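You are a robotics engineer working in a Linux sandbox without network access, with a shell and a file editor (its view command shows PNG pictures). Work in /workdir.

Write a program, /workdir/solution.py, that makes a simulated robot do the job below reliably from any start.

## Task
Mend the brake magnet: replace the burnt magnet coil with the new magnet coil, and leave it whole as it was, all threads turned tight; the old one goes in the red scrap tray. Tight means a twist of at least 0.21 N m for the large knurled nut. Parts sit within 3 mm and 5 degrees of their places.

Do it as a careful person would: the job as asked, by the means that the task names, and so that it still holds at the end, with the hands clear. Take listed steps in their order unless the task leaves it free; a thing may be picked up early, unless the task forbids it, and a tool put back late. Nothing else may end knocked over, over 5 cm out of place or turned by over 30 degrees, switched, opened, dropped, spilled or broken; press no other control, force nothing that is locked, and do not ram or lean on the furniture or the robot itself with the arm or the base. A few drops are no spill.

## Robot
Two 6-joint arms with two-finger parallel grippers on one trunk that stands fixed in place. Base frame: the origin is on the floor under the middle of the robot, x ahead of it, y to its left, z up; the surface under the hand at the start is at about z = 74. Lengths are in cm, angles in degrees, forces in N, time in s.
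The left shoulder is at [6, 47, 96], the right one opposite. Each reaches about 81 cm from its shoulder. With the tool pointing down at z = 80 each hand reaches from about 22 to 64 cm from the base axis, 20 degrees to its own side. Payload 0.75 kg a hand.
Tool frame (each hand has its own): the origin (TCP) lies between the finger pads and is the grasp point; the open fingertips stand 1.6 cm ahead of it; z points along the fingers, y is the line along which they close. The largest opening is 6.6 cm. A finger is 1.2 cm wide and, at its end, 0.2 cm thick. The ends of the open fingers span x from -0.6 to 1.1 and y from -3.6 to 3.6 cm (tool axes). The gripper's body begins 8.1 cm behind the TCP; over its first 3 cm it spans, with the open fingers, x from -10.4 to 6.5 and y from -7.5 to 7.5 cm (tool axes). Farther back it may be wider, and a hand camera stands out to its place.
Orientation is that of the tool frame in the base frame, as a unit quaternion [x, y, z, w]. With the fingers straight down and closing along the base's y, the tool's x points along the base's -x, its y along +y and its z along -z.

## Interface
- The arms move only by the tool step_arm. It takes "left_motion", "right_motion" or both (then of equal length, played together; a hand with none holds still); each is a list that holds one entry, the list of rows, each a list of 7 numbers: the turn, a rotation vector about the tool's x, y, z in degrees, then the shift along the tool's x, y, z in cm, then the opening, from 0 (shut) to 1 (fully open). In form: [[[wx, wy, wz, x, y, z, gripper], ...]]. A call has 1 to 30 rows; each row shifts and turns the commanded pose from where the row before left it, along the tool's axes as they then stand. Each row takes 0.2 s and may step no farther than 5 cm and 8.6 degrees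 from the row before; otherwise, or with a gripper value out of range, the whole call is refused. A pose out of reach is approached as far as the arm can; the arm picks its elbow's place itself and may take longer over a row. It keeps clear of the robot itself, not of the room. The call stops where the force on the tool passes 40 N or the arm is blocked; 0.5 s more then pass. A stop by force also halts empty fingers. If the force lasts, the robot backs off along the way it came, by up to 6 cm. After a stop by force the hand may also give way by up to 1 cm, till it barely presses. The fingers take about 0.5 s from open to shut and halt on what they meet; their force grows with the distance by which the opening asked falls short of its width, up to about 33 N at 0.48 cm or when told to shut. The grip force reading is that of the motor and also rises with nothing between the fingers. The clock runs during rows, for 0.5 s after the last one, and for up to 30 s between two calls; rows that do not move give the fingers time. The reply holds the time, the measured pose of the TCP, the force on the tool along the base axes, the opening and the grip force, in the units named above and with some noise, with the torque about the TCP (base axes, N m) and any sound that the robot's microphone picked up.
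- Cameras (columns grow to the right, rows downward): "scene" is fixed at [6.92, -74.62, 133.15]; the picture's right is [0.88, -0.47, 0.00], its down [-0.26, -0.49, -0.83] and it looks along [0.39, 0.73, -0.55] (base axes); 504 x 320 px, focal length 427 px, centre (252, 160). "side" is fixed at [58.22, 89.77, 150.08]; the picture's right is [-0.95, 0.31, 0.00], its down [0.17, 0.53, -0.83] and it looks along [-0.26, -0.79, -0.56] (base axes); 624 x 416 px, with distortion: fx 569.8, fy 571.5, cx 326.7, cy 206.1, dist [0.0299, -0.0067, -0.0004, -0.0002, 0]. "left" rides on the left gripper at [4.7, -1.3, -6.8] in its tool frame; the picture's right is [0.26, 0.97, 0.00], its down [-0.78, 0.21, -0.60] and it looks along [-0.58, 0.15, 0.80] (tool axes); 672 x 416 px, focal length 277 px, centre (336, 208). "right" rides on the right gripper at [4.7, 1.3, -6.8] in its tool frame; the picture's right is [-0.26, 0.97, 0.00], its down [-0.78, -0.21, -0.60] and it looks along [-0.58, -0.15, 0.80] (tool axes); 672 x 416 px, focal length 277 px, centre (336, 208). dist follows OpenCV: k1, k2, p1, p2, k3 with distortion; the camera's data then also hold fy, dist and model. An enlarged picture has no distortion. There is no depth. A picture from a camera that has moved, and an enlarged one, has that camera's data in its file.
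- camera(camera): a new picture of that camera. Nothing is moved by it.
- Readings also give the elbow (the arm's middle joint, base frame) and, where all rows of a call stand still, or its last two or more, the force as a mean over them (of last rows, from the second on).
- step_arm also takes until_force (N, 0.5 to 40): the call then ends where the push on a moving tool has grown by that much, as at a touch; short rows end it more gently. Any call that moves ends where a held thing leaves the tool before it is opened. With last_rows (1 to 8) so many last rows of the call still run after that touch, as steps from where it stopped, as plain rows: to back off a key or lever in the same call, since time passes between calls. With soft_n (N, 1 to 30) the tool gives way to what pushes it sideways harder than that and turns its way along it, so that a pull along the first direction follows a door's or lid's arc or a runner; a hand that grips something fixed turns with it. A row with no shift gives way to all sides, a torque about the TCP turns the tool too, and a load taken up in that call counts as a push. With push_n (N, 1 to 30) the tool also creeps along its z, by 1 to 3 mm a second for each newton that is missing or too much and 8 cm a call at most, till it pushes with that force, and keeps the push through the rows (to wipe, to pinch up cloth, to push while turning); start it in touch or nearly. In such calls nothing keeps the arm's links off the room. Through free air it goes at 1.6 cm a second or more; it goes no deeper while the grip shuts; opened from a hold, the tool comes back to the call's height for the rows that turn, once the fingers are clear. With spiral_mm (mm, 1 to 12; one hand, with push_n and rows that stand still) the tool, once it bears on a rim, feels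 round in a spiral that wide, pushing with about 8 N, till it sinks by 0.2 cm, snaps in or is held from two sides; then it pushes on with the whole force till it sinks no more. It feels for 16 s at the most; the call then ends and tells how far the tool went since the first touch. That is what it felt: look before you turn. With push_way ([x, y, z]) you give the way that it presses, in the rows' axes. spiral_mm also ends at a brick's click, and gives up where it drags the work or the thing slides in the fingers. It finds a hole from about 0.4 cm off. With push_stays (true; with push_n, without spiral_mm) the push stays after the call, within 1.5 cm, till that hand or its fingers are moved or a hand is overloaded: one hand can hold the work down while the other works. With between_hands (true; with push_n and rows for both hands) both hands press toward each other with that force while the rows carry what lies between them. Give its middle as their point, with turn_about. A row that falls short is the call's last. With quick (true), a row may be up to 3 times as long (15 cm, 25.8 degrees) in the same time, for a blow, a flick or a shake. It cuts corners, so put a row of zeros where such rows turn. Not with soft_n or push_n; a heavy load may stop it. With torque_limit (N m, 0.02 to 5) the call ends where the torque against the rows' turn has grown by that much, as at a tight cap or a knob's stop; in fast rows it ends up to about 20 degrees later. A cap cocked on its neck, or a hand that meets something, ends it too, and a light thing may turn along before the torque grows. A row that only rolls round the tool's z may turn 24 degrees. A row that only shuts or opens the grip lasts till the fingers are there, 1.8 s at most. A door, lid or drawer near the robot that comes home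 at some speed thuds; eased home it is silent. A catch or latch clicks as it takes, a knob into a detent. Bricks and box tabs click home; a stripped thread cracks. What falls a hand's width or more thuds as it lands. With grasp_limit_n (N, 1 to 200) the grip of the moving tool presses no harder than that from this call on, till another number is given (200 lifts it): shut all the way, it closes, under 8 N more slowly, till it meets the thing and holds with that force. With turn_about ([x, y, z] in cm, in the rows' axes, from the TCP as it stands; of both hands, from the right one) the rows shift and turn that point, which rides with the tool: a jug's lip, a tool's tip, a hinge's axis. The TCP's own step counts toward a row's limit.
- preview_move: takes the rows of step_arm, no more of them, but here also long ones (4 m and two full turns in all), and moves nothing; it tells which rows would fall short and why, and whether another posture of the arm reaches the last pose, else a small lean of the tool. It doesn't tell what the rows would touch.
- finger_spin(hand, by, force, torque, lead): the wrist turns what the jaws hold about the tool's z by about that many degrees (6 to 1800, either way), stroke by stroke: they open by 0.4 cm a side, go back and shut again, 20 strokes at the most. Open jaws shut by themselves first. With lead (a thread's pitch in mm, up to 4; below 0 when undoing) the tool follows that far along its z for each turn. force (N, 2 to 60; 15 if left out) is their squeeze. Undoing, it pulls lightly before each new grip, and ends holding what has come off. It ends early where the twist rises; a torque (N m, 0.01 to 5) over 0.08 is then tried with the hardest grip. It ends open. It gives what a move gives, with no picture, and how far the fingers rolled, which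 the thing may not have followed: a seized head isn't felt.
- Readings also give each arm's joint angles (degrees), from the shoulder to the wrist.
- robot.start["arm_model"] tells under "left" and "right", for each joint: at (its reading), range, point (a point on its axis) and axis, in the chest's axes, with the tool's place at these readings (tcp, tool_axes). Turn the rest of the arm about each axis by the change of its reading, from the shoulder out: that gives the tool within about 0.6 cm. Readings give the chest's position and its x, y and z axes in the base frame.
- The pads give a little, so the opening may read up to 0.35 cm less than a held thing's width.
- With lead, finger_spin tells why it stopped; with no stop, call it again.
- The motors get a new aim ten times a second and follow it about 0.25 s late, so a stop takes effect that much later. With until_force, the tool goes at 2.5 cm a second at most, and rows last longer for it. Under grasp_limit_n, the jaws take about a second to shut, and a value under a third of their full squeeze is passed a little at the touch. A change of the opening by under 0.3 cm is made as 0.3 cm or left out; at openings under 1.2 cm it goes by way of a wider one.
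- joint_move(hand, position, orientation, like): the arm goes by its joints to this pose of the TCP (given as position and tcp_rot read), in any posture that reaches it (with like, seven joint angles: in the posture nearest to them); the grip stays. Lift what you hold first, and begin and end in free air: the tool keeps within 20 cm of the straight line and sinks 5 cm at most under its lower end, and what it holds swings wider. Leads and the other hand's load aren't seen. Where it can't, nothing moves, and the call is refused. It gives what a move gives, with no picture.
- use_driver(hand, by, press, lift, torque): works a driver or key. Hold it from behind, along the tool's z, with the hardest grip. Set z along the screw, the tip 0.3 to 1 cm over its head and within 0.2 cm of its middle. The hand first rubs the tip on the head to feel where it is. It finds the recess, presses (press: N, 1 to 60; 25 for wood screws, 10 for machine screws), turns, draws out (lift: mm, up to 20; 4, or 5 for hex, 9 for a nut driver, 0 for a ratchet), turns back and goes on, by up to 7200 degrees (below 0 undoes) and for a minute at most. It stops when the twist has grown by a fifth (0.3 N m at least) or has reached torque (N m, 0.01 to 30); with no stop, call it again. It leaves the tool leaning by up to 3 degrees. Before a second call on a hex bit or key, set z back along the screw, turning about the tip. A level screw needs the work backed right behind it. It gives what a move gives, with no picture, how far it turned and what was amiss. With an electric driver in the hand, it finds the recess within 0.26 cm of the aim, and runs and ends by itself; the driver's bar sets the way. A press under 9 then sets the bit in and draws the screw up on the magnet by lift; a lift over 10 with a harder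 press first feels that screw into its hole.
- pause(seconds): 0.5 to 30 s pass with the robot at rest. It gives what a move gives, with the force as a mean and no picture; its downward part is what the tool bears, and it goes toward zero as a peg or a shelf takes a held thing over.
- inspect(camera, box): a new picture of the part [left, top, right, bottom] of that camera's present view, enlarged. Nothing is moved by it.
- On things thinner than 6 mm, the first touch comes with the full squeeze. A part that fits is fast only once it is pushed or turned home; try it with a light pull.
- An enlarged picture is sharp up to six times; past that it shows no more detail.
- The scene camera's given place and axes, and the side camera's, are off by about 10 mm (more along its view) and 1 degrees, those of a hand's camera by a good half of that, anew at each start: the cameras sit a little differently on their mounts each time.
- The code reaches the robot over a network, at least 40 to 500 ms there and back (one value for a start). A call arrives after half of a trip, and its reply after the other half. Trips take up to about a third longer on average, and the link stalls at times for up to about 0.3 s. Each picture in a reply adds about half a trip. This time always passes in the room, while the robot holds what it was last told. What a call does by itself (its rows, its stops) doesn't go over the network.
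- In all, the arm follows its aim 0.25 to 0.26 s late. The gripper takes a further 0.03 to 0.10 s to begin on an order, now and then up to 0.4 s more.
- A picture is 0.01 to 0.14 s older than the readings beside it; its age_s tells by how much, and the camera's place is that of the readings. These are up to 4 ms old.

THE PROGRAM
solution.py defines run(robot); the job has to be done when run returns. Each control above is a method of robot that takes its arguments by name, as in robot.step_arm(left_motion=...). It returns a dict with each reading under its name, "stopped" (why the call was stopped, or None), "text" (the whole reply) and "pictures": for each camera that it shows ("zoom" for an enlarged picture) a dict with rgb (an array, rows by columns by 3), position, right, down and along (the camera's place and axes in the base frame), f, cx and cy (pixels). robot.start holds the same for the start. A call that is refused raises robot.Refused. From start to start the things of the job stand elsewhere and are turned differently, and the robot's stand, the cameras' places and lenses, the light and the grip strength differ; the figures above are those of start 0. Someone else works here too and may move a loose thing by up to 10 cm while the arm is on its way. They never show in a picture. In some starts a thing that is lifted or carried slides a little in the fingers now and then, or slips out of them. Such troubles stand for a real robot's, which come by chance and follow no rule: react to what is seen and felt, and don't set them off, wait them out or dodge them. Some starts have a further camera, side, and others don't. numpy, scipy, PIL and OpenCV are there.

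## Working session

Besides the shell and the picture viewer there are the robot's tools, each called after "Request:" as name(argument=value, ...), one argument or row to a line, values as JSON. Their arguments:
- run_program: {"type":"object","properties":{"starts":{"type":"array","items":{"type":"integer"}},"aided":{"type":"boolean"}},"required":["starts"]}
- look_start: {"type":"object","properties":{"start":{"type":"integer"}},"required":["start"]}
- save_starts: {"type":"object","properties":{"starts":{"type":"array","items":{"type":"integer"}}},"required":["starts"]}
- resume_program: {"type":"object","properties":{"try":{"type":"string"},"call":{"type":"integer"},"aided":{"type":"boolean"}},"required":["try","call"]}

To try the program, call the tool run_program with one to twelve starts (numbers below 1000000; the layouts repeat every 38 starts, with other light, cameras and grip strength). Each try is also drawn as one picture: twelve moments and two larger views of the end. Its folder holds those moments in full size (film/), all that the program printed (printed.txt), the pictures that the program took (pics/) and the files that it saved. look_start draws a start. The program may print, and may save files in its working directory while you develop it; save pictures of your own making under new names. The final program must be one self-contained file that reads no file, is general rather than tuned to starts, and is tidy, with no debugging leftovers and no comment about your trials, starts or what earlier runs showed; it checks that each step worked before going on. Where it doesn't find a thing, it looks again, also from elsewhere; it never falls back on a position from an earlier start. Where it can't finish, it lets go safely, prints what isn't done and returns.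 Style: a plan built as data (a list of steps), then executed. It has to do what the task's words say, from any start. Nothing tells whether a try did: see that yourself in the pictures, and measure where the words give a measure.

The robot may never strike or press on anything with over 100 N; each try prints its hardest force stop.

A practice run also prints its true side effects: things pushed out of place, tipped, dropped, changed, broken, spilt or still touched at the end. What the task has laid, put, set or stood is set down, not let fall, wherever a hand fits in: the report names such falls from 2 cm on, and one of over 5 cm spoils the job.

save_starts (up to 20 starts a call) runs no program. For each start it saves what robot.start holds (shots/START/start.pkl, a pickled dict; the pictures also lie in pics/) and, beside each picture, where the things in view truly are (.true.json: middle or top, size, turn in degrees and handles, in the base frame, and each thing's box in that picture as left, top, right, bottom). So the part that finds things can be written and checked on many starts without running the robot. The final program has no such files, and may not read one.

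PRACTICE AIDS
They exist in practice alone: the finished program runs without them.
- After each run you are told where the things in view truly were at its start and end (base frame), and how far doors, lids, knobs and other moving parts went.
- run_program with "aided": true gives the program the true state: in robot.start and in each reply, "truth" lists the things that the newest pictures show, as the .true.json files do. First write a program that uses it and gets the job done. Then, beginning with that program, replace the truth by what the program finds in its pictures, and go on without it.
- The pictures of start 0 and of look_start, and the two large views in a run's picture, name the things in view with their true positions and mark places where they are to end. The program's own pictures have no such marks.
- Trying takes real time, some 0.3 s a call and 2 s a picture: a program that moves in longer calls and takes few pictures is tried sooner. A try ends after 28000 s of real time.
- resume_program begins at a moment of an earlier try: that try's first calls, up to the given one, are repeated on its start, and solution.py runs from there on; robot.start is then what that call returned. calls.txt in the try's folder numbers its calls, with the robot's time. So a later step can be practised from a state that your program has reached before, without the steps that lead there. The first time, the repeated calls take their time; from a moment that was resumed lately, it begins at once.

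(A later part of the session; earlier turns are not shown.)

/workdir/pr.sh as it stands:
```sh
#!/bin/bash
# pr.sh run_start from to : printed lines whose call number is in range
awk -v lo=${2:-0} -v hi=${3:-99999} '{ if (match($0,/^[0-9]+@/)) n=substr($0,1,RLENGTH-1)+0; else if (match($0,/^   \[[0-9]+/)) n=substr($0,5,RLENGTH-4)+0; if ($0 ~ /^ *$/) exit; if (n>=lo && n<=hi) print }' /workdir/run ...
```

```bash
cd /workdir; cat src/g_plan.py src/h_work.py
```

```text
# ---------------------------------------------------------------- planning a move

DETOUR, WIPE = 12, 60  # the efforts that a stop on the bench is worth, and wiping a part out of a corner
TILT_EFFORTS = {0: 0, 12: 5, 24: 10, 78: 42, 90: 40, 102: 42}  # of leaving a part to right itself, or on its side


@dataclass
class Leg:
    """One carry of a part by one arm."""
    arm: Arm
    part: Part
    pinch: Pinch
    hold: np.ndarray  # the part's pose in the tool frame
    turn: np.ndarray  # a turn of the part that leaves it as it is, and from which that hold counts
    place: object
    spot: np.ndarray = None  # a pose on the bench, if that is the place


def spins(degrees):
    return np.array([upright(0, 0, 0, angle * DEG) for angle in degrees])


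class Planner:
    """Chooses arms, grips and places for a part, by the effort that they take."""

    def __init__(self, scene, part):
        self.scene, self.part = scene, part
        self.source = FRAME if part in scene.seated else BENCH
        scene.bench.chart(scene.known(part))

    def grips(self, at_frame):
        """The ways to grip the part: (pinch, hold)."""
        part = self.part
        if at_frame:
            pinches, leans = part.pinches[:1], np.arange(0, 0.85 * part.most_lean, 7 * DEG)
        else:
            pinches, leans = part.pinches, np.arange(-180, 180, 7.5) * DEG
        return [(pinch, pinch.hold(yaw, lean)) for pinch in pinches
                for yaw in ([0] if part.round and not pinch.by_ends else [0, np.pi])
                for lean in ([0] if pinch.by_ends else leans)]

    def efforts(self, arm, pinch, hold, poses, place):
        tools = poses @ inv(hold)
        if place is FRAME:
            blocks_view = self.part is PLATE and hold[0, 0] > 0
            return arm.strain(tools, STUD_TOP + 0.4 - self.part.seat, self.part.weight) + 5 * blocks_view
        one_finger_low = np.maximum(abs(tools[:, 2, 1]) - 0.15, 0)
        return (arm.strain(tools, 3, self.part.weight) + self.scene.bench.cramp(tools, pinch.opening)
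                + 100 * one_finger_low + self.part.pinches.index(pinch))

    def taking(self, arm, pinch, hold):
        """The least effort to take the part with a grip, and the turn that gives it."""
        part = self.part
        turns = spins(ANY_TURN if part.round and self.source is BENCH else part.play)
        if part.two_sided and part in self.scene.strays:
            turns = np.r_[turns, pose(np.multiply(part.middle, 2), (np.pi, 0, 0)) @ turns]
        poses = self.scene.pose_of(part) @ turns
        efforts = self.efforts(arm, pinch, hold, poses, self.source)
        for tool in arm.missed:
            off = poses @ inv(hold) - tool
            efforts += (norm(off[:, :3, 3], axis=1) < 4) * np.where(norm(off[:, :3, :3], axis=(1, 2)) < 0.7, 20, 6)
        return efforts.min(), turns[efforts.argmin()]

    def putting(self, arm, pinch, hold, place, spot=None):
        """The least effort to put the part in a place with a grip, and its pose there."""
        part, extra = self.part, 0
        if place is FRAME:
            poses = lifted(self.scene.at[FRAME], part.seat) @ spins(part.play)
        elif place is TRAY:
            poses = lifted(self.scene.at[TRAY], TRAY_FLOOR) @ spins(ANY_TURN)
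        else:
            tilts = {side * tilt for tilt in TILT_EFFORTS for side in (-1, 1) if tilt < 45 or part.round}
            poses = np.concatenate([spot @ spins(ANY_TURN) @ part.resting(tilt) for tilt in tilts])
            extra = np.repeat([TILT_EFFORTS[abs(tilt)] for tilt in tilts], len(ANY_TURN))
        efforts = self.efforts(arm, pinch, hold, poses, place) + extra
        return efforts.min(), poses[efforts.argmin()]

    def table(self, effort, grips, *arguments):
        return np.array([[effort(arm, *grip, *arguments)[0] for grip in grips] for arm in self.scene.arms])

    def best(self, efforts, grips, *destination):
        row, column = np.unravel_index(efforts.argmin(), efforts.shape)
        if efforts.min() > 1.5 * BARRED:
            raise Trouble(f"no hand gets at the {self.part.name}")
        arm, grip = self.scene.arms[row], grips[column]
        return Leg(arm, self.part, *grip, self.taking(arm, *grip)[1], *destination)

    def to_bench(self, *next_arm):
        """A leg to a free spot that suits the arm that takes the part, and the next one."""
        grips = self.grips(self.source is FRAME)
        takes = self.table(self.taking, grips)
        taker, fair = self.scene.arms[takes.min(1).argmin()], takes.min(0) < takes.min() + 60
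        spot = self.scene.bench.free_spot({taker, *next_arm}, self.scene.at[FRAME][:2, 3])
        grips = list(compress(grips, fair))
        return self.best(takes[:, fair] + self.table(self.putting, grips, BENCH, spot), grips, BENCH, spot)

    def cornered(self):
        """Whether the part lies so that no grip gets at it."""
        misses = sum(len(arm.missed) for arm in self.scene.arms)
        return self.source is BENCH and (misses > 2 or self.table(self.taking, self.grips(False)).min() > WIPE)

    def wipe(self):
        """An arm, and the tool poses in the part's frame between which its shut fingertips draw the part out."""
        at, bench = self.scene.at[self.part], self.scene.bench
        points = self.part.points(at)
        low, high = points[:, 2].min(), points[:, 2].max()
        way = bench.way_out(np.r_[moved(at, self.part.middle)[:2], low + 0.7])
        start = points[points[:, 2] > high - 0.3].mean(0) - np.r_[0.7 * np.sin(tilt_of(at)) * way, 0]
        stroke = pose((*7 * way, min(0, low + 2 * self.part.middle[2] - high)))
        tools = np.array([tool_pose(start, yaw * DEG, lean * DEG) @ pose((-0.37, 0, -TIP))
                          for yaw in ANY_TURN for lean in (-24, -12, 0, 12, 24)])
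        efforts = np.array([sum(arm.strain(ends, 3, 0) + bench.cramp(ends, 0) for ends in (tools, stroke @ tools))
                            for arm in self.scene.arms])
        row, column = np.unravel_index(efforts.argmin(), efforts.shape)
        return self.scene.arms[row], inv(at) @ tools[column], inv(at) @ stroke @ tools[column]

    def next_leg(self, place):
        """Straight to the place where that is easy enough, else by way of the bench."""
        if place is BENCH:
            return self.to_bench()
        grips = self.grips(FRAME in (self.source, place))
        takes, puts = self.table(self.taking, grips), self.table(self.putting, grips, place)
        stray, seated = self.part in self.scene.strays, self.source is FRAME
        detour = (takes.min() if seated else min(takes.min(), DETOUR)) + DETOUR + puts.min()
        if stray or detour < (takes + puts).min():
            leg = self.to_bench(self.scene.arms[puts.min(1).argmin()])
            if stray or seated or norm((leg.spot - self.scene.at[self.part])[:2, 3]) > 3:
                return leg
        return self.best(takes + puts, grips, place)


# ---------------------------------------------------------------- the work

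STROKE = 2 * MOST_TWIST
STROKE_RISE = PITCH * STROKE / (2 * np.pi)
TIGHT, AMPLE = 0.28, 0.36  # N m; over what is asked, as the reading holds some friction


class Job(Scene):
    def move(self, part, place):
        """Brings a part to a place, leg by leg, and starts again from where it is after any trouble."""
        troubled = False
        for _ in range(14):
            try:
                if troubled:
                    self.recover(part)
                troubled = False
                planner = Planner(self, part)
                if planner.cornered():
                    self.wipe_out(part, *planner.wipe())
                    continue
                leg = planner.next_leg(place)
                if self.take(leg):
                    self.put(leg.arm, leg.place, leg.spot)
                    if leg.place is place and part not in self.strays:
                        return
            except Trouble as trouble:
                print(f"Trying again: {trouble}")
                troubled = True
        raise Trouble(f"the {part.name} did not get to its place")

    def recover(self, part):
        """Gets the hands empty, and finds the part anew."""
        self.let_go()
        near, frame = self.active.tool[:2, 3], self.at[FRAME][:2, 3]
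        if norm(near - frame) < 12:
            self.active.doubt_offsets()
            self.approach(self.active, FRAME, tool_pose((*frame, BENCH_Z + 14), self.active.bearing(frame)))
        self.forget(part)
        self.find(part, near)

    def on_stud(self, arm):
        offset = (inv(self.at[FRAME]) @ arm.tool @ arm.hold)[:3, 3]
        return norm(offset[:2]) < 1 and offset[2] < STUD_TOP + 0.3

    def let_go(self):
        """Sets down what a hand holds; where that is gone, or fast on the stud, the hand only opens."""
        arm = next((arm for arm in self.arms if arm.held), self.active)
        self.use(arm)
        if arm.loaded and (not self.on_stud(arm) or self.comes_off(arm)):
            self.bench.chart(self.known())
            self.put(arm, BENCH, self.bench.free_spot([arm], arm.tool[:2, 3]))
        else:
            self.release(arm)

    # ------------------------------------------------------------ taking and putting

    def take(self, leg):
        """Grips a part and lifts it clear; tells False where it first had to be found elsewhere."""
        def grasp(height=0.0):
            return lifted(self.pose_of(part) @ leg.turn, height) @ inv(leg.hold)

        arm, part, base = leg.arm, leg.part, self.base_of(leg.part)
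        if not self.approach(arm, base, grasp()):
            return False
        clear = max(3, part.points(self.pose_of(part))[:, 2].max() + 0.7 - moved(grasp(), (0, 0, TIP))[2])
        arm.grip = leg.pinch.opening / FULL_OPENING
        arm.go(grasp(clear))
        self.sight(arm, base)
        arm.missed.append(grasp())
        arm.settle(grasp(clear), 0.25)
        if base is FRAME and part is NUT:
            self.unscrew(arm)
        elif norm(arm.settle(grasp(), 0.1)) > (1 if part in self.strays else 0.5):
            raise Trouble(f"the fingers do not get round the {part.name}")
        else:
            arm.set_opening(0)
        if not arm.grips(leg.pinch):
            raise Trouble(f"the fingers missed the {part.name}")
        arm.held, arm.pinch, arm.hold = part, leg.pinch, leg.hold
        for each in self.arms:
            each.missed.clear()
        start, rise = arm.tool, 2
        if base is FRAME or part in self.strays:
            rise = max(1, BENCH_Z + STUD_TOP + 1.2 - part.points(start @ leg.hold)[:, 2].min())
        self.forget(part)
        arm.go(*(lifted(start, height) for height in np.linspace(0.3, rise, 4)), pace=1, learn=False)
        arm.settle(lifted(start, rise), 0.5, tries=2)
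        self.check_grip(arm)
        return True

    def wipe_out(self, part, arm, start, end):
        """Draws a part along between two tool poses in its frame, pressing on it, and finds it anew."""
        if self.approach(arm, part, self.at[part] @ start):
            arm.go(lifted(self.at[part] @ start, 3))
            self.sight(arm, part)
            arm.set_opening(0)
            start, end = self.at[part] @ start, self.at[part] @ end
            arm.settle(lifted(start, 0.8), 0.15, tries=3)
            for each in self.arms:
                each.missed.clear()
            arm.go(lifted(start, -1.2), lifted(end, -1.2), pace=0.7, learn=False)
            self.release(arm)
            self.find(part, end[:2, 3])

    def put(self, arm, place, spot):
        """Brings the held part to its place, lets go and checks that it is there."""
        def aim():
            effort, at = planner.putting(arm, arm.pinch, arm.hold, place, spot)
            if effort > BARRED and place is not BENCH:
                raise Trouble(f"the {part.name} can't be brought to the {place.name} as it is held")
            return at

        part, planner = arm.held, Planner(self, arm.held)
        rise = STUD_TOP - part.seat if place is FRAME else 0
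        if place is not BENCH and not any(self.approach(arm, place, lifted(aim(), rise) @ inv(arm.hold))
                                          for _ in range(3)):
            raise Trouble(f"the {place.name} does not stay in its place")
        if place is FRAME:
            self.mount(arm, part, yaw_of(aim()) - yaw_of(self.at[FRAME]))
        else:
            self.set_down(arm, part, aim)

    def set_down(self, arm, part, aim):
        """Leaves the held part on a level top, at the pose that aim gives for the present hold."""
        for _ in range(2):
            at, before = aim(), arm.hold
            arm.travel(lifted(at, 3.5) @ inv(before))
            self.look_at_hold(arm)
            if norm(turn_of(arm.hold @ inv(before))) < 10 * DEG:
                break
        arm.settle(lifted(at, 0.8) @ inv(arm.hold), 0.3, tries=3)
        if not self.lower(arm, at, wriggle=()) and self.shortfall(arm, at) > 1:
            self.bench.clutter[norm(GRID - at[:2, 3], axis=-1) < 3] = self.shortfall(arm, at)
        left = arm.tool @ arm.hold
        self.release(arm)
        if tilt_of(at) > DEG:
            self.find(part, at[:2, 3])
        else:
            self.at[part] = upright(*left[:2, 3], at[2, 3], yaw_of(left))
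            self.sight(arm, part)

    def mount(self, arm, part, turn):
        """Lines the held part up over the stud and brings it home."""
        def goal(height):
            slid = moved(arm.hold, arm.pinch.point) * (part is NUT)
            if np.pi - tilt_of(arm.hold) > part.most_lean or norm(slid[:2]) > 0.45 or slid[2] > 0.8:
                raise Trouble(f"the {part.name} sits askew in the fingers")
            return lifted(spun(self.at[FRAME], turn), height) @ inv(arm.hold)

        self.sight(arm, FRAME)
        arm.go(goal(STUD_TOP + 1.5))
        if part is NUT:
            back = MOST_TWIST + arm.twist
            arm.roll(-back, 0)
            turn += back
        depths = np.linspace(STUD_TOP - 0.7, part.seat, 2 if part is PLATE else 5)
        for _ in range(4):
            arm.settle(goal(STUD_TOP + 0.9), 0.2)
            self.sight(arm, FRAME, again=True)
            arm.settle(goal(STUD_TOP + 0.35), 0.05)
            if (self.screw_on(arm, goal(STUD_TOP)) if part is NUT
                    else all(self.lower(arm, goal(depth) @ arm.hold) for depth in depths)):
                break
            arm.go(lifted(arm.tool, 0.5), goal(STUD_TOP + 1.5), pace=1, learn=False)
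            arm.go(arm.beside(goal(STUD_TOP)))
            self.sight(arm, FRAME)
            arm.go(goal(STUD_TOP + 1.5))
        else:
            raise Trouble(f"the {part.name} does not go onto the stud")
        self.seated[part] = part.seat
        self.release(arm)
        self.check_seat(arm, part)

    def shortfall(self, arm, at):
        """How far the held part is above a pose."""
        return (arm.tool @ arm.hold)[2, 3] - at[2, 3]

    def lower(self, arm, at, wriggle=(0.12, 0.24, 0.36)):
        """Lowers the held part till it is as deep as a pose, feeling round in circles where it catches."""
        def push(beyond):
            arm.go(lifted(at, -beyond) @ inv(arm.hold), pace=0.6, learn=False)

        push(0.2)
        if self.shortfall(arm, at) > 0.3:
            self.look_at_hold(arm)
            push(0.45)
        for radius in wriggle:
            caught = self.shortfall(arm, at)
            if caught > 0.35:
                arm.go(*(pose((*radius * heading(angle), caught)) @ spun(at, 10 * DEG * radius * np.sin(1.5 * angle))
                         @ inv(arm.hold) for angle in np.arange(16) * np.pi / 4), learn=False, press=6)
                if self.shortfall(arm, at) < caught - 0.15:
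                    push(0.3)
        self.check_grip(arm)
        return self.shortfall(arm, at) < 0.4

    def release(self, arm):
        arm.held = None
        arm.set_opening(arm.opening + 1.7)
        arm.go(lifted(arm.tool, 2.5), lifted(arm.tool, 5.5), pace=1.5)

    # ------------------------------------------------------------ the thread

    def regrip(self, arm, twist):
        """Opens, rolls to a twist and centres on the nut, keeping the fingertips well over the plate."""
        pinch = NUT.pinches[0]
        arm.roll(twist - arm.twist, pinch.width + 1.3, rise=1.8)
        position = moved(self.at[FRAME], np.add(pinch.point, (0, 0, max(self.seated[NUT], NUT.seat + 0.35))))
        miss = arm.settle(tool_pose(position, yaw_of(arm.tool) + np.pi), 0.15, slack=0.2)
        if norm(miss[:2]) > 0.45 or miss[2] > 0.7:
            raise Trouble("the fingers do not get round the nut")

    def turn_nut(self, arm, angle, **options):
        """Turns the nut between the fingers; tells whether a torque limit ended that."""
        resisted = arm.roll(angle, 0, **options)
        if not arm.grips(NUT.pinches[0]):
            raise Trouble("the nut is not in the fingers")
        return resisted

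    def comes_off(self, arm):
        """Pulls on what the hand holds till it either follows or resists."""
        start = arm.tool
        with suppress(Trouble):
            for pull in (0.7, 1.3, 1.9, 2.5):
                arm.go(lifted(start, pull), learn=False)
                if arm.pull > 13:
                    break
                if arm.tool[2, 3] - start[2, 3] > 0.6:
                    return True
        return False

    def unscrew(self, arm):
        for _ in range(16):
            self.regrip(arm, MOST_TWIST)
            self.turn_nut(arm, -STROKE)
            self.seated[NUT] = min(self.seated[NUT] + STROKE_RISE, STUD_TOP)
            if self.seated[NUT] > STUD_TOP - 0.25 and self.comes_off(arm):
                return
        raise Trouble("the nut does not come off")

    def screw_on(self, arm, goal):
        """Starts the nut on its thread and turns it tight; tells False where the thread didn't take."""
        arm.go(lifted(goal, -0.35), pace=0.6, learn=False)
        self.turn_nut(arm, STROKE)
        if self.comes_off(arm):
            arm.roll(-STROKE, 0)
            return False
        arm.held, self.seated[NUT] = None, STUD_TOP - 0.15
        for _ in range(16):
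            self.seated[NUT] = max(self.seated[NUT] - STROKE_RISE, NUT.seat)
            pace = 12 * DEG if self.seated[NUT] < NUT.seat + 0.25 else 23 * DEG
            try:
                self.regrip(arm, -MOST_TWIST)
                if self.turn_nut(arm, STROKE, pace=pace, torque_limit=0.15) and self.bears_twist(arm):
                    return True
            except Trouble as trouble:
                print(f"Trying again: {trouble}")
                self.release(arm)
                self.sight(arm, FRAME)
        raise Trouble("the nut does not get tight")

    def bears_twist(self, arm):
        """Turns the nut on in small steps from a fresh grip; tells whether it then holds against the twist."""
        self.regrip(arm, 0)
        most = 0
        for _ in range(6):
            self.turn_nut(arm, 4 * DEG)
            arm.play([STILL] * 4)
            most = max(most, arm.torque)
            if most > AMPLE:
                break
        return most > TIGHT


PLAN = [
    ("look over the bench", Job.survey),
    ("take off the nut", Job.move, NUT, BENCH),
    ("take off the yoke plate", Job.move, PLATE, BENCH),
    ("put the burnt coil in the scrap tray", Job.move, BURNT_COIL, TRAY),
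    ("fit the new coil", Job.move, NEW_COIL, FRAME),
    ("refit the yoke plate", Job.move, PLATE, FRAME),
    ("screw the nut on tight", Job.move, NUT, FRAME),
    ("take the hands clear", Job.withdraw),
]


def run(robot):
    job = Job(robot)
    for index, (title, action, *arguments) in enumerate(PLAN):
        try:
            action(job, *arguments)
        except (Trouble, Missing, robot.Refused) as reason:
            print(f"Stopped: {reason}. Not done: " + "; ".join(step[0] for step in PLAN[index:]))
            for last_act in (job.let_go, job.withdraw):
                with suppress(Trouble, Missing, robot.Refused):
                    last_act()
            return
        print("Done:", title)
```

```bash
cd /workdir; cat src/y_dev.py; cat exp/drop.py; cat dr.sh; cat sp.py; cat spots.py
```

```text
# ---------------------------------------------------------------- dev wrapper
import os as _os, pickle as _pickle, traceback as _tb, builtins as _bi
np.set_printoptions(precision=2, suppress=True, linewidth=200, sign=' ')
RESUME = globals().get('RESUME')
_n = [0]; _quiet = [False]; _key = []
def print(*a, **k):
    if not _quiet[0]:
        _bi.print(*a, **k); t = ' '.join(map(str, a))
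        if t.startswith(('Trying', 'Stopped', '   [', '   REF', 'RESULT')) or 'twists' in t: _key.append(t)
def _packed(r):
    if not r.get('pictures'): return r
    _n[0] += 1; _pickle.dump(r['pictures'], open(f'/tmp/pic_{_os.getpid()}_{_n[0]}', 'wb')); return dict(r, pictures=f'/tmp/pic_{_os.getpid()}_{_n[0]}')
def _unpacked(e):
    p = e[2].get('pictures')
    if not isinstance(p, str): return e
    r = dict(e[2], pictures=_pickle.load(open(p, 'rb'))); _os.remove(p); return e[0], e[1], r
class _Logger:
    def __init__(s, robot):
        s._r = robot; s.Refused = robot.Refused; s.old = []
        s.start = robot.start
        if RESUME:
            s.old = _pickle.load(open(f'/workdir/runs/{RESUME[0]}/log.pkl', 'rb'))[:RESUME[1] + 1]; s.start = s.old[0][2]; _quiet[0] = True
        s.log = [('start', {}, s.start)]; s.truth = {t['name']: t for t in s.start.get('truth', [])}
    def __getattr__(s, name):
        def call(**k):
            if len(s.log) < len(s.old):
                n, _, r = s.old[len(s.log)]
                assert n == name, f'replay diverged at {len(s.log)}: {n} vs {name}'
                s.log.append(s.old[len(s.log)]); s.truth.update({t['name']: t for t in r.get('truth', [])})
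                _quiet[0] = len(s.log) < len(s.old)
                if 'refused' in r: raise s.Refused(r['refused'])
                return r
            try: r = getattr(s._r, name)(**k)
            except s.Refused as e:
                s.log.append((name, k, {'refused': str(e)})); print('   REFUSED', name, e); raise
            s.log.append((name, k, _packed(r))); s.truth.update({t['name']: t for t in r.get('truth', [])})
            extra = [l for l in r.get('text', '').split('\n') if not l.startswith(('time:', 'stops so far', 'left_', 'right_', 'chest', 'left joints', 'right joints', 'taken')) and 'it has an f' not in l]
            if extra or r.get('stopped'): print(f'   [{len(s.log)-1} {name} t={r.get("time")}]', (r.get('stopped') or '')[:90], [e[:150] for e in extra if e != r.get('stopped')])
            return r
        return call
_L = [None]
_NAMES = {'magnet frame': 'brake magnet frame', 'scrap tray': 'red scrap tray', 'knurled nut': 'large knurled nut', 'yoke plate': 'yoke plate', 'new coil': 'new magnet coil', 'burnt coil': 'burnt magnet coil'}
def _now():
    lg = _L[0]; return f'{len(lg.log)-1}@{next((e[2]["time"] for e in lg.log[::-1] if "time" in e[2]), 0):.0f}'
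def _hook(cls, name, text):
    f = getattr(cls, name, None)
    if f is None: return
    def g(*a, **k):
        try: r = f(*a, **k)
        except Trouble as e:
            if not getattr(e, 'said', 0): e.said = 1; print(_now(), '!!', name, e)
            raise
        t = text(r, *a)
        if t: print(_now(), name, t)
        return r
    setattr(cls, name, g)
def _rel(j, a):
    if not a.held: return ''
    m = inv(j.at[FRAME]) @ a.tool @ a.hold
    return f'rel {m[:3,3]} tilt {tilt_of(m)/DEG:.1f} yaw {yaw_of(m)/DEG:.1f}'
def _true(p):
    t = _L[0].truth.get(_NAMES[p.name]); return f'T{t["centre"]} {t["yaw"]} {t["tilt"]}' if t else ''
if 'Job' in globals():
    _fit = [None]
    _j = View.judged
    def _s(v, f, *a, **k): _fit[0] = f; return _j(v, f, *a, **k)
    View.judged = _s
    _se = View.search
    def _s2(v, *a):
        f = _se(v, *a); _fit[0] = f or type('F', (), dict(match=0, merit=0, points=0)); return f
    View.search = _s2
    _m = lambda: f'm{_fit[0].match:.2f}/{_fit[0].merit:.2f}/{_fit[0].points}'
    _ps = lambda j, b: f'{moved(j.pose_of(b), b.middle if b is not FRAME else (0,0,0))} y{yaw_of(j.pose_of(b))/DEG:.1f} t{tilt_of(j.pose_of(b))/DEG:.0f}' + (f' STRAY {j.strays[b]}' if b in j.strays else f' SEATED {j.seated[b]:.2f}' if b in j.seated else '')
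    _hook(Scene, 'confirm', lambda r, j, v, b, *a: f'{b.name} {v.arm.name[0]} {r} {_m()} {_ps(j, b)} {_true(b)}' if j.bench or (not r and _fit[0].points > 60) else '')
    _hook(Scene, 'spot', lambda r, j, v, b, p, *t: f'{b.name} {v.arm.name[0]} {r} {_m()} ' + (f'{_ps(j, b)} {_true(b)}' if r else f'at {p} {_true(b)}'))
    _lean = lambda h: np.arctan2(h[0, 2], -h[2, 2]) / DEG
    _hook(Scene, 'check_hold', lambda r, j, v: v.arm.held and f'{v.arm.hold[:3,3]} lean {_lean(v.arm.hold):.1f} {_rel(j, v.arm)} {_true(v.arm.held)}')
    _hook(Planner, 'next_leg', lambda r, j, pl: f'===== {r.part.name} > {getattr(r.place, "name", r.place)} {r.arm.name} pinch {r.part.pinches.index(r.pinch)} lean {_lean(r.hold):.0f} turn {yaw_of(r.turn)/DEG:.0f} efforts {j.taking(r.arm, r.pinch, r.hold)[0]:.1f} {j.putting(r.arm, r.pinch, r.hold, r.place, r.spot)[0]:.1f} tilt {tilt_of(j.putting(r.arm, r.pinch, r.hold, r.place, r.spot)[1])/DEG:.0f} {"" if r.spot is None else r.spot[:2,3]}')
    _hook(Planner, 'wipe', lambda r, j: f'WIPE {j.part.name} {r[0].name} from {moved(j.scene.at[j.part] @ r[1], (0.37, 0, TIP))} to {moved(j.scene.at[j.part] @ r[2], (0.37, 0, TIP))} z axis {(j.scene.at[j.part] @ r[1])[:3, 2]}')
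    _hook(Job, 'lower', lambda r, j, a, g, *x: f'{r} to {g[2,3]-74:.2f} {_rel(j, a)}')
    _hook(Scene, 'check_seat', lambda r, j, a, p: f'{_m()} {_fit[0].x[:3]} {_fit[0].x[3:]/DEG} {_true(p)}')
    _hook(Job, 'bears_twist', lambda r, j, a: f'{r} seated {j.seated[NUT]:.2f} w {a.opening} twists ' + str(np.array([e[2][a.name + '_ft_torque'][2] for e in _L[0].log[-12:] if a.name + '_ft_torque' in e[2]])))
    _hook(Arm, 'draw_in', lambda r, a: f'{a.tool[:3,3]} q {a.joints/DEG} burden {a.burden(a.tool, 5):.0f}')
    _hook(Job, 'comes_off', lambda r, j, a: f'{r} z {a.tool[2,3]:.2f}')
    _hook(Arm, 'settle', lambda r, a, g, w, *x: f'{w} miss {r}' if w <= .05 or norm(r[:2]) > w or abs(r[2]) > w + .15 else '')
_run = run
def run(robot):
    lg = _L[0] = _Logger(robot)
    try: _run(lg)
    except Exception: open('crash.txt', 'w').write(_tb.format_exc()); _key.append('CRASH ' + _tb.format_exc()[-180:])
    finally:
        _pickle.dump([_unpacked(e) for e in lg.log], open('log.pkl', 'wb'))
        _bi.print(' ' * 2200)
        _key[:] = [l for l in _key if 'torque grew' not in l and 'held thing left the tool; the' not in l]
        for l in _key[-6:]: _bi.print(l[:130].replace('stopped in row', 'row'))
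DROP = [None]
_take = Job.take
def _take2(self, leg):
    r = _take(self, leg)
    if r and DROP[0] is not None:
        target, arm = DROP[0], leg.arm
        if tilt_of(arm.tool @ arm.hold) > 50 * DEG: return r
        DROP[0] = None
        yaw = arm.bearing(target) + RNG.uniform(-80, 80) * DEG
        tool = tool_pose((*target, TRAVEL_Z), yaw)
        tool = pose((*(target - moved(tool @ arm.hold, leg.part.middle)[:2]), 0)) @ tool
        arm.travel(tool); arm.set_opening(6.6); arm.set_opening(0); arm.play([STILL] * 5)
        raise Trouble(f'DROPPED {leg.part.name} at {target}')
    return r
Job.take = _take2
class Again(BaseException): pass
def run(robot):
    global RNG
    RNG = np.random.default_rng(int(abs(robot.start['left_position'][0]) * 1000))
    job = Job(robot); job.survey(); res = []
    def target(tray):
        if tray: return moved(job.at[TRAY], (*RNG.uniform(4.5, 8) * heading(RNG.uniform(0, 6.3)), 0))[:2]
        return job.at[FRAME][:2, 3] + RNG.uniform(2.5, 8.5) * heading(RNG.uniform(0, 6.3))
    try:
        for part, place, drops in TESTS:
            for kind in drops:
                t0 = len(_L[0].log)
                DROP[0] = target(kind == 't' and part not in job.seated)
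                res.append(part.name[0] + '?')
                job.move(part, place if part is not BURNT_COIL else BENCH)
                res[-1] = f'{part.name[0]}{len(_L[0].log) - t0}'
                DROP[0] = None
            if not drops or place is TRAY: job.move(part, place)
    except (Trouble, Missing, robot.Refused) as e: res.append(str(e))
    print('RESULT', *res)
#!/bin/bash
# compact story of a drop test
./pr.sh $1 ${2:-0} ${3:-9999} 220 | grep -E "DROPPED|spot .* True|=====|WIPE|Trying|RESULT|lower" | sed -E 's/ +/ /g; s/Trying again: /!! /; s/stopped in row [0-9]+ //; s/\(the readings.*//; s/knurled //; s/yoke //; s/next_leg =====/=/' | cut -c1-${4:-140}
"""sp.py RUN [i ...]: runs the present spot on recorded states; overlays -> v/a.png"""
from lib import *
from rp import draw,mont
NAMES={'magnet frame': 'brake magnet frame', 'scrap tray': 'red scrap tray', 'knurled nut': 'large knurled nut', 'yoke plate': 'yoke plate', 'new coil': 'new magnet coil', 'burnt coil': 'burnt magnet coil'}
P={p.name:p for p in (FRAME,TRAY,NUT,PLATE,NEW_COIL,BURNT_COIL)}
def scene_of(run):
    start,spots=pickle.load(open(f'/tmp/spots_{run}.pkl','rb'))
    Arm.find_mount=lambda s,p:np.eye(4)
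    return Job(types.SimpleNamespace(start=start)),spots
def restore(j,s):
    a=next(a for a in j.arms if a.name==s['arm']);vars(a).update(s['state']);j.active=a
    j.at={P[k]:v for k,v in s['at'].items()};j.seated={P[k]:v for k,v in s['seated'].items()};j.strays={}
    j.bench=types.SimpleNamespace(open=s['open'])
    a.robot=types.SimpleNamespace(camera=lambda **k:{'pictures':{a.name:list(s['pic'].values())[0]}})
    return a.look(),P[s['thing']]
if __name__=='__main__':
    j,spots=scene_of(sys.argv[1]);want=list(map(int,sys.argv[2:]));ims=[];last=[None]
    _se=View.search
    def se(v,*a): last[0]=_se(v,*a);return last[0]
    View.search=se
    for s in spots:
        if want and s['i'] not in want: continue
        v,th=restore(j,s);t0=time.time();r=j.spot(v,th,s['point'],True);f=last[0];t=s['truth'].get(NAMES[th.name],{})
        txt=f"{s['i']} {r} "+(f'{f.match:.2f}/{f.merit:.2f}/{f.points} t{tilt_of(f.pose)/DEG:.0f}' if f else '')
        print(txt,moved(f.pose,th.middle) if f else '',f'y{yaw_of(f.pose)/DEG:.0f} loose {f.loose}' if f else '','T',t.get('centre'),t.get('yaw'),t.get('tilt'),'%.1fs'%(time.time()-t0),getattr(f,'inside',''),flush=True)
        if r or want: ims.append(draw(globals(),v.picture,inv(v.camera())@f.pose,f.bodies,f.others,1,txt) if f else v.picture.rgb)
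    if ims: mont(ims[:20],4 if len(ims)>9 else 3,'v/a.png',.6 if len(ims)>9 else .8)
"""spots.py RUN [upto]: records the state at each anyhow spot call of a run -> /tmp/spots_RUN.pkl (search is skipped where the log tells its result was False)"""
import sys,pickle,re
from rp import *
run=sys.argv[1];d=folder(run);code=open(d+'/solution.py').read().split('# ---------------------------------------------------------------- dev wrapper')[0]
fails={int(m[1]) for m in re.finditer(r'^(\d+)@\d+ spot [a-z ]+ False',open(d+'/printed.txt').read(),re.M)}
code+=f'''
FAILS={fails};SPOTS=[]
_s=Scene.spot
def _s2(self,view,thing,point,anyhow=False):
    if not anyhow: return _s(self,view,thing,point,anyhow)
    a=view.arm
    SPOTS.append(dict(i=ROBOT.i,arm=a.name,state={{k:getattr(a,k) for k in ('joints','offsets','offsets_covariance','mount','opening','bench_colour')}},thing=thing.name,point=point,
        at={{p.name:m for p,m in self.at.items()}},seated={{p.name:m for p,m in self.seated.items()}},open=getattr(self.bench,'open',np.ones(GRID.shape[:2],bool)),truth=dict(ROBOT.truth),pic=LOG[ROBOT.i][2]['pictures']))
    return False if ROBOT.i in FAILS else _s(self,view,thing,point,anyhow)
Scene.spot=_s2
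'''
ns=replay(run,code,upto=int(sys.argv[2]) if len(sys.argv)>2 else 10**9)
pickle.dump((ns['LOG'][0][2],ns['SPOTS']),open(f'/tmp/spots_{run}.pkl','wb'));print(len(ns['SPOTS']))
```

```bash
cd /workdir; ./pr.sh 037_start57 0 140 200 | tail -70; (time python spots.py 037_start57 110) 2>&1 | tail -4
```

```text
13@22 spot magnet frame l True m0.81/0.81/737 [ 36.28  10.65  74.  ] y-36.0 t0 T[36.1, 10.8, 78.7] -123.0 0
13@22 spot magnet frame l True m0.78/0.78/416 [ 35.76  10.15  74.  ] y-35.7 t0 T[36.1, 10.8, 78.7] -123.0 0
13@22 spot magnet frame r True m0.80/0.80/694 [ 35.25  11.42  74.  ] y-29.4 t0 T[36.1, 10.8, 78.7] -123.0 0
13@22 spot magnet frame r True m0.80/0.80/917 [ 34.49  11.63  74.  ] y-29.3 t0 T[36.1, 10.8, 78.7] -123.0 0
13@22 spot magnet frame l True m0.81/0.81/737 [ 36.36  10.68  74.  ] y-35.1 t0 T[36.1, 10.8, 78.7] -123.0 0
13@22 spot magnet frame l True m0.82/0.82/915 [ 36.21  10.56  74.  ] y-34.5 t0 T[36.1, 10.8, 78.7] -123.0 0
16@49 spot magnet frame l True m0.81/0.81/737 [ 36.59  10.63  74.  ] y-34.4 t0 T[36.1, 10.8, 78.7] -123.0 0
16@49 spot scrap tray l True m0.92/0.92/649 [ 35.04  32.06  75.5 ] y-0.5 t0 T[34.5, 32.0, 75.5] -90.0 0
16@49 spot new coil r True m0.91/0.91/211 [ 29.63 -15.54  76.51] y-0.0 t0 T[28.7, -15.7, 76.5] 68.0 0
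16@49 next_leg ===== knurled nut > bench left pinch 0 lean -0 turn -15 efforts 0.0 0.1 tilt 0 [ 36.5  50. ]
18@64 confirm magnet frame l True m0.90/0.90/567 [ 37.03  10.74  74.  ] y-33.0 t0 T[36.1, 10.8, 78.7] -123.0 0
20@66 confirm magnet frame l True m0.75/0.75/454 [ 37.06  10.72  74.  ] y-32.9 t0 T[36.1, 10.8, 78.7] -123.0 0
46@140 comes_off False z 85.31
51@152 comes_off True z 86.28
Trying again: DROPPED knurled nut at [ 33.22  11.65]
60@168 confirm magnet frame l True m0.88/0.88/503 [ 37.07  10.67  74.  ] y-32.9 t0 T[36.1, 10.8, 78.7] -123.0 0
63@173 spot knurled nut l True m0.60/0.60/137 [ 27.99  13.21  75.57] y146.4 t90 STRAY False T[27.5, 13.2, 75.5] 56.0 90
63@173 next_leg ===== knurled nut > bench left pinch 1 lean 90 turn 180 efforts 7.1 41.1 tilt 90 [ 37.  50.]
65@185 confirm knurled nut l False m0.83/0.00/121 [ 27.99  13.21  75.57] y146.4 t90 STRAY False T[27.5, 13.2, 75.5] 56.0 90
68@190 spot knurled nut l False m0.51/0.51/133 at [ 28.   13.   75.3] T[27.5, 13.2, 75.5] 56.0 90
69@190 spot knurled nut l False m0.00/0.00/0 at [ 37.07  10.67  83.71] T[27.5, 13.2, 75.5] 56.0 90
72@203 spot knurled nut l False m0.33/0.33/121 at [ 28.5  13.   75.3] T[27.5, 13.2, 75.5] 56.0 90
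73@203 spot knurled nut l False m0.00/0.00/0 at [ 37.07  10.67  83.71] T[27.5, 13.2, 75.5] 56.0 90
74@203 spot knurled nut l False m0.00/0.00/0 at [ 60.5 -12.5  75.3] T[27.5, 13.2, 75.5] 56.0 90
75@203 spot knurled nut l False m0.00/0.00/0 at [ 31.5 -15.5  75.3] T[27.5, 13.2, 75.5] 56.0 90
78@225 spot knurled nut l True m0.85/0.85/123 [ 27.99  13.2   75.57] y146.7 t90 STRAY False T[27.5, 13.2, 75.5] 56.0 90
78@225 next_leg ===== knurled nut > bench left pinch 1 lean 90 turn 180 efforts 7.1 41.1 tilt 90 [ 37.  50.]
80@237 confirm knurled nut l True m0.88/0.88/122 [ 28.18  13.13  75.57] y147.0 t90 STRAY False T[27.5, 13.2, 75.5] 56.0 90
82@239 confirm knurled nut l False m0.66/0.00/128 [ 28.18  13.13  75.57] y147.0 t90 STRAY False T[27.5, 13.2, 75.5] 56.0 90
Trying again: the knurled nut is not where it was
86@246 confirm magnet frame l True m0.87/0.87/509 [ 37.07  10.73  74.  ] y-33.1 t0 T[36.1, 10.8, 78.7] -123.0 0
89@250 spot knurled nut l True m0.59/0.59/133 [ 28.15  13.02  75.57] y147.1 t90 STRAY False T[27.5, 13.2, 75.5] 56.0 90
89@250 next_leg ===== knurled nut > bench left pinch 1 lean 90 turn 180 efforts 6.2 41.1 tilt 90 [ 37.  50.]
91@263 confirm knurled nut l True m0.88/0.88/122 [ 28.24  13.11  75.57] y146.9 t90 STRAY False T[27.5, 13.2, 75.5] 56.0 90
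93@265 confirm knurled nut l False m0.65/0.00/127 [ 28.24  13.11  75.57] y146.9 t90 STRAY False T[27.5, 13.2, 75.5] 56.0 90
Trying again: the knurled nut is not where it was
97@271 confirm magnet frame l True m0.88/0.88/508 [ 37.11  10.65  74.  ] y-33.0 t0 T[36.1, 10.8, 78.7] -123.0 0
100@274 spot knurled nut l False m0.33/0.33/121 at [ 28.5  12.5  75.3] T[27.5, 13.2, 75.5] 56.0 90
101@274 spot knurled nut l False m0.00/0.00/0 at [ 37.11  10.65  83.71] T[27.5, 13.2, 75.5] 56.0 90
102@274 spot knurled nut l False m0.34/0.34/164 at [ 61.  -12.5  75.3] T[27.5, 13.2, 75.5] 56.0 90
103@274 spot knurled nut l True m0.66/0.66/85 [ 29.92 -12.72  77.83] y-82.2 t141 STRAY True T[27.5, 13.2, 75.5] 56.0 90
103@274 next_leg ===== knurled nut > bench right pinch 1 lean -113 turn 15 efforts 6.6 43.9 tilt 102 [ 43. -21.]
106@304 confirm knurled nut r False m0.19/0.00/131 [ 29.92 -12.72  77.83] y-82.2 t141 STRAY True T[27.5, 13.2, 75.5] 56.0 90
109@307 spot knurled nut r False m0.00/0.00/0 at [ 37.11  10.65  83.71] T[27.5, 13.2, 75.5] 56.0 90
112@318 spot knurled nut r False m0.00/0.00/0 at [ 29.5 -14.   75.3] T[27.5, 13.2, 75.5] 56.0 90
113@318 spot knurled nut r False m0.00/0.00/0 at [ 37.11  10.65  83.71] T[27.5, 13.2, 75.5] 56.0 90
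116@331 spot knurled nut r False m0.00/0.00/0 at [ 70.5  25.   75.3] T[27.5, 13.2, 75.5] 56.0 90
117@331 spot knurled nut r False m0.00/0.00/10 at [ 37.11  10.65  83.71] T[27.5, 13.2, 75.5] 56.0 90
118@331 spot knurled nut r False m0.00/0.00/0 at [ 75.5  42.   75.3] T[27.5, 13.2, 75.5] 56.0 90
119@331 spot knurled nut r False m0.38/0.38/139 at [ 66.5  41.   75.3] T[27.5, 13.2, 75.5] 56.0 90
122@346 spot knurled nut r False m0.00/0.00/4 at [ 29.14 -16.68  75.3 ] T[27.5, 13.2, 75.5] 56.0 90
123@346 spot knurled nut r False m0.00/0.00/0 at [ 37.11  10.65  83.71] T[27.5, 13.2, 75.5] 56.0 90
126@359 spot knurled nut r False m0.00/0.00/0 at [55.53 -3.92 75.3 ] T[27.5, 13.2, 75.5] 56.0 90
127@359 spot knurled nut r False m0.00/0.00/0 at [ 37.11  10.65  83.71] T[27.5, 13.2, 75.5] 56.0 90
130@369 spot knurled nut r True m0.87/0.87/163 [ 27.82  13.78  75.57] y148.7 t90 STRAY False T[27.5, 13.2, 75.5] 56.0 90
130@369 next_leg ===== knurled nut > bench left pinch 1 lean 90 turn 180 efforts 8.0 41.1 tilt 90 [ 37.  50.]
133@383 confirm knurled nut l True m0.85/0.85/125 [ 28.2   13.23  75.57] y147.6 t90 STRAY False T[27.5, 13.2, 75.5] 56.0 90
135@385 confirm knurled nut l False m0.61/0.00/125 [ 28.2   13.23  75.57] y147.6 t90 STRAY False T[27.5, 13.2, 75.5] 56.0 90
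Trying again: the knurled nut is not where it was
139@392 confirm magnet frame l True m0.88/0.88/502 [ 37.05  10.71  74.  ] y-32.6 t0 T[36.1, 10.8, 78.7] -123.0 0

real	1m3.926s
user	1m37.728s
sys	0m1.825s
```

```bash
cd /workdir; ./dr.sh 037_start61 | head -120
```

```text
13@21 spot magnet frame l True m0.70/0.70/944 [36.86 -4.47 74. ] y-48.3 t0 T[38.0, -4.7, 78.7] -137.0 0
13@21 spot magnet frame r True m0.82/0.82/868 [37.63 -4.63 74. ] y-46.8 t0 T[38.0, -4.7, 78.7] -137.0 0
13@21 spot magnet frame r True m0.76/0.76/917 [37.48 -4.12 74. ] y-45.0 t0 T[38.0, -4.7, 78.7] -137.0 0
13@21 spot magnet frame l True m0.78/0.78/726 [37.88 -4.52 74. ] y-46.3 t0 T[38.0, -4.7, 78.7] -137.0 0
13@21 spot magnet frame l True m0.70/0.70/944 [38.66 -4.53 74. ] y-44.7 t0 T[38.0, -4.7, 78.7] -137.0 0
17@46 spot magnet frame r True m0.74/0.74/636 [37.6 -4.06 74. ] y-44.3 t0 T[38.0, -4.7, 78.7] -137.0 0
17@46 spot scrap tray l True m0.86/0.86/655 [ 44.47 32.35 75.5 ] y-179.2 t0 T[44.5, 32.0, 75.5] -90.0 0
17@46 spot new coil l True m0.67/0.67/271 [ 47.66 -18.94 76.51] y0.0 t0 T[46.8, -17.9, 76.5] -106.0 0
17@46 = nut > bench right pinch 0 lean -0 turn 105 efforts 0.1 0.1 tilt 0 [ 34. -24.5]
!! DROPPED nut at [39.95 -0.74]
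65@170 spot nut r True m0.93/0.93/107 [39.98 -0.79 77.76] y2.8 t2 STRAY True T[40.1, -1.0, 77.2] -46.0 0
65@170 = nut > bench left pinch 0 lean -7 turn -105 efforts 3.7 0.6 tilt 0 [ 33.5 15. ]
88@222 lower True to -0.03 rel [-16.78 10.13 0.25] tilt 0.9 yaw 1.1
91@225 = plate > bench left pinch 0 lean -14 turn 0 efforts 1.5 1.3 tilt 0 [ 62. 30.5]
!! DROPPED plate at [34.63 -4.28]
114@258 spot plate l True m0.86/0.86/244 [28.09 -4.25 75.65] y-108.5 t33 STRAY True T[27.9, -3.8, 75.6] -19.0 146
114@258 wipe WIPE plate left from [29.15 -5.17 77.16] to [ 32.65 0.9 75.09] z axis [ 0. -0. -1.]
126@291 spot plate l True m0.96/0.96/206 [28.6 -3.9 74.52] y-114.2 t0 T[28.1, -3.4, 74.5] -25.0 180
126@291 wipe WIPE plate right from [28.54 -4.02 75.03] to [ 32.04 2.05 75.03] z axis [ 0. 0. -1.]
!! (right hand): the force on the tool passed its limit at 40 N 
141@328 spot plate r True m0.94/0.94/205 [28.16 -3.01 74.52] y-114.5 t0 T[28.1, -3.3, 74.5] -25.0 180
141@328 wipe WIPE plate left from [28.11 -3.13 75.03] to [ 33.06 1.82 75.03] z axis [ 0. -0. -1.]
163@400 spot plate l True m0.98/0.98/221 [29.93 -2.5 74.52] y-121.9 t0 T[29.3, -1.8, 74.5] -33.0 180
163@400 wipe WIPE plate right from [29.86 -2.6 75.03] to [ 31.67 4.16 75.03] z axis [ 0. 0. -1.]
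!! (right hand): the force on the tool passed its limit at 40 N 
179@456 spot plate r True m0.91/0.91/201 [29.34 -1.48 74.52] y-122.4 t0 T[29.3, -1.7, 74.5] -33.0 180
179@456 = plate > bench right pinch 0 lean -0 turn 0 efforts 38.6 0.1 tilt 0 [ 34. -24.5]
!! (right hand): the force on the tool passed its limit at 40 N 
192@491 spot plate r True m0.99/0.99/239 [29.34 -1.49 74.52] y-122.2 t0 T[29.3, -1.7, 74.5] -33.0 180
192@491 = plate > bench left pinch 0 lean -0 turn 0 efforts 40.5 2.1 tilt 0 [ 62. 30.5]
!! (left hand): the force on the tool passed its limit at 40 N 
206@528 spot plate l True m0.99/0.99/237 [29.68 -2.1 74.52] y-121.6 t0 T[29.3, -1.7, 74.5] -33.0 180
206@528 wipe WIPE plate right from [29.61 -2.21 75.03] to [ 33.11 3.86 75.03] z axis [ 0. 0. -1.]
!! (right hand): the force on the tool passed its limit at 40 N 
221@568 spot plate r True m0.84/0.84/207 [29.83 -0.63 74.52] y-123.0 t0 T[29.7, -0.9, 74.5] -33.0 180
221@568 = plate > bench right pinch 0 lean -0 turn 0 efforts 37.1 0.1 tilt 0 [ 34. -24.5]
!! the fingers do not get round the plate
238@609 spot plate r True m0.97/0.97/239 [29.8 -0.73 74.52] y-122.4 t0 T[29.7, -0.9, 74.5] -33.0 180
238@609 = plate > bench left pinch 0 lean -0 turn 0 efforts 39.1 2.1 tilt 0 [ 62. 30.5]
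!! (left hand): the force on the tool passed its limit at 46 N 
254@652 spot plate l True m0.97/0.97/239 [30.13 -1.19 74.52] y-121.5 t0 T[29.7, -0.9, 74.5] -33.0 180
254@652 = plate > bench left pinch 0 lean -23 turn 0 efforts 56.8 2.6 tilt 0 [ 62. 30.5]
!! (left hand): the force on the tool passed its limit at 40 N 
272@690 spot plate l True m0.98/0.98/235 [29.68 -1.19 74.52] y-122.1 t0 T[29.7, -0.9, 74.5] -33.0 180
272@690 wipe WIPE plate left from [29.61 -1.3 75.03] to [ 33.11 4.76 75.03] z axis [ 0. 0. -1.]
290@750 spot plate l True m0.97/0.97/215 [30.28 -0.73 74.52] y-124.2 t0 T[30.1, -0.2, 74.5] -34.0 180
290@750 = plate > bench right pinch 0 lean -0 turn 0 efforts 38.3 0.1 tilt 0 [ 34. -24.5]
311@794 lower True to 0.00 rel [ 11.25 -14.91 -0.04] tilt 0.2 yaw -89.3
314@798 = plate > bench right pinch 0 lean -0 turn 0 efforts 0.1 0.1 tilt 0 [ 34. -24.5]
!! DROPPED plate at [42.63 -6.89]
335@830 spot plate r True m0.98/0.82/105 [51.44 -9.6 74.52] y-29.2 t0 T[51.4, -9.8, 74.5] -120.0 0
335@830 = plate > bench right pinch 0 lean -0 turn 0 efforts 8.7 0.1 tilt 0 [ 34. -24.5]
347@856 lower True to 0.00 rel [ 11.69 -15. 0.02] tilt 0.6 yaw -88.4
350@860 = plate > bench right pinch 0 lean -0 turn 0 efforts 0.1 0.1 tilt 0 [ 34. -24.5]
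!! DROPPED plate at [ 37.86 0.68]
370@894 spot plate r True m0.89/0.89/235 [ 35.75 2.71 76.21] y-46.3 t26 STRAY True T[35.7, 2.6, 76.1] -137.0 26
370@894 = plate > bench left pinch 0 lean 7 turn 0 efforts 3.1 2.4 tilt 0 [ 62. 30.5]
388@938 lower True to 0.00 rel [-8.48 43.23 0.21] tilt 1.0 yaw -88.5
391@942 = plate > bench left pinch 0 lean -7 turn 0 efforts 2.5 0.5 tilt 0 [ 62. 30.5]
!! DROPPED plate at [ 41.04 26.73]
411@976 spot plate l True m0.99/0.99/245 [ 47.46 32.63 75.11] y-3.7 t2 STRAY True T[47.0, 33.1, 74.9] -94.0 0
411@976 = plate > bench left pinch 0 lean -0 turn 0 efforts 2.5 1.0 tilt 0 [ 62. 30.5]
423@1004 lower True to 0.00 rel [-10.02 40.56 0.05] tilt 0.4 yaw 31.3
426@1007 = plate > bench left pinch 0 lean -7 turn 0 efforts 0.5 0.5 tilt 0 [ 62. 30.5]
!! DROPPED plate at [ 34.16 -11.68]
446@1038 spot plate l True m0.94/0.94/235 [ 31.77 -13.67 74.52] y-25.4 t0 T[31.9, -13.3, 74.5] 64.0 180
446@1038 = plate > bench right pinch 0 lean -0 turn 0 efforts 7.1 0.1 tilt 0 [ 34. -24.5]
462@1072 lower True to 0.00 rel [ 11.41 -17.69 0.04] tilt 0.2 yaw 91.4
465@1076 = plate > bench right pinch 0 lean -0 turn 0 efforts 0.1 0.1 tilt 0 [ 34. -24.5]
!! DROPPED plate at [40.59 -4.69]
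484@1105 spot plate r True m0.93/0.93/232 [ 45.48 1.81 75.95] y-100.7 t17 STRAY True T[45.6, 1.7, 75.7] 167.0 17
484@1105 = plate > bench right pinch 1 lean 30 turn 0 efforts 14.5 5.6 tilt 0 [ 34. -24.5]
499@1136 lower True to 0.00 rel [ 10.29 -16.69 0.25] tilt 0.3 yaw 2.0
RESULT k74 y223 y36 y41 y35 y39 y37
```

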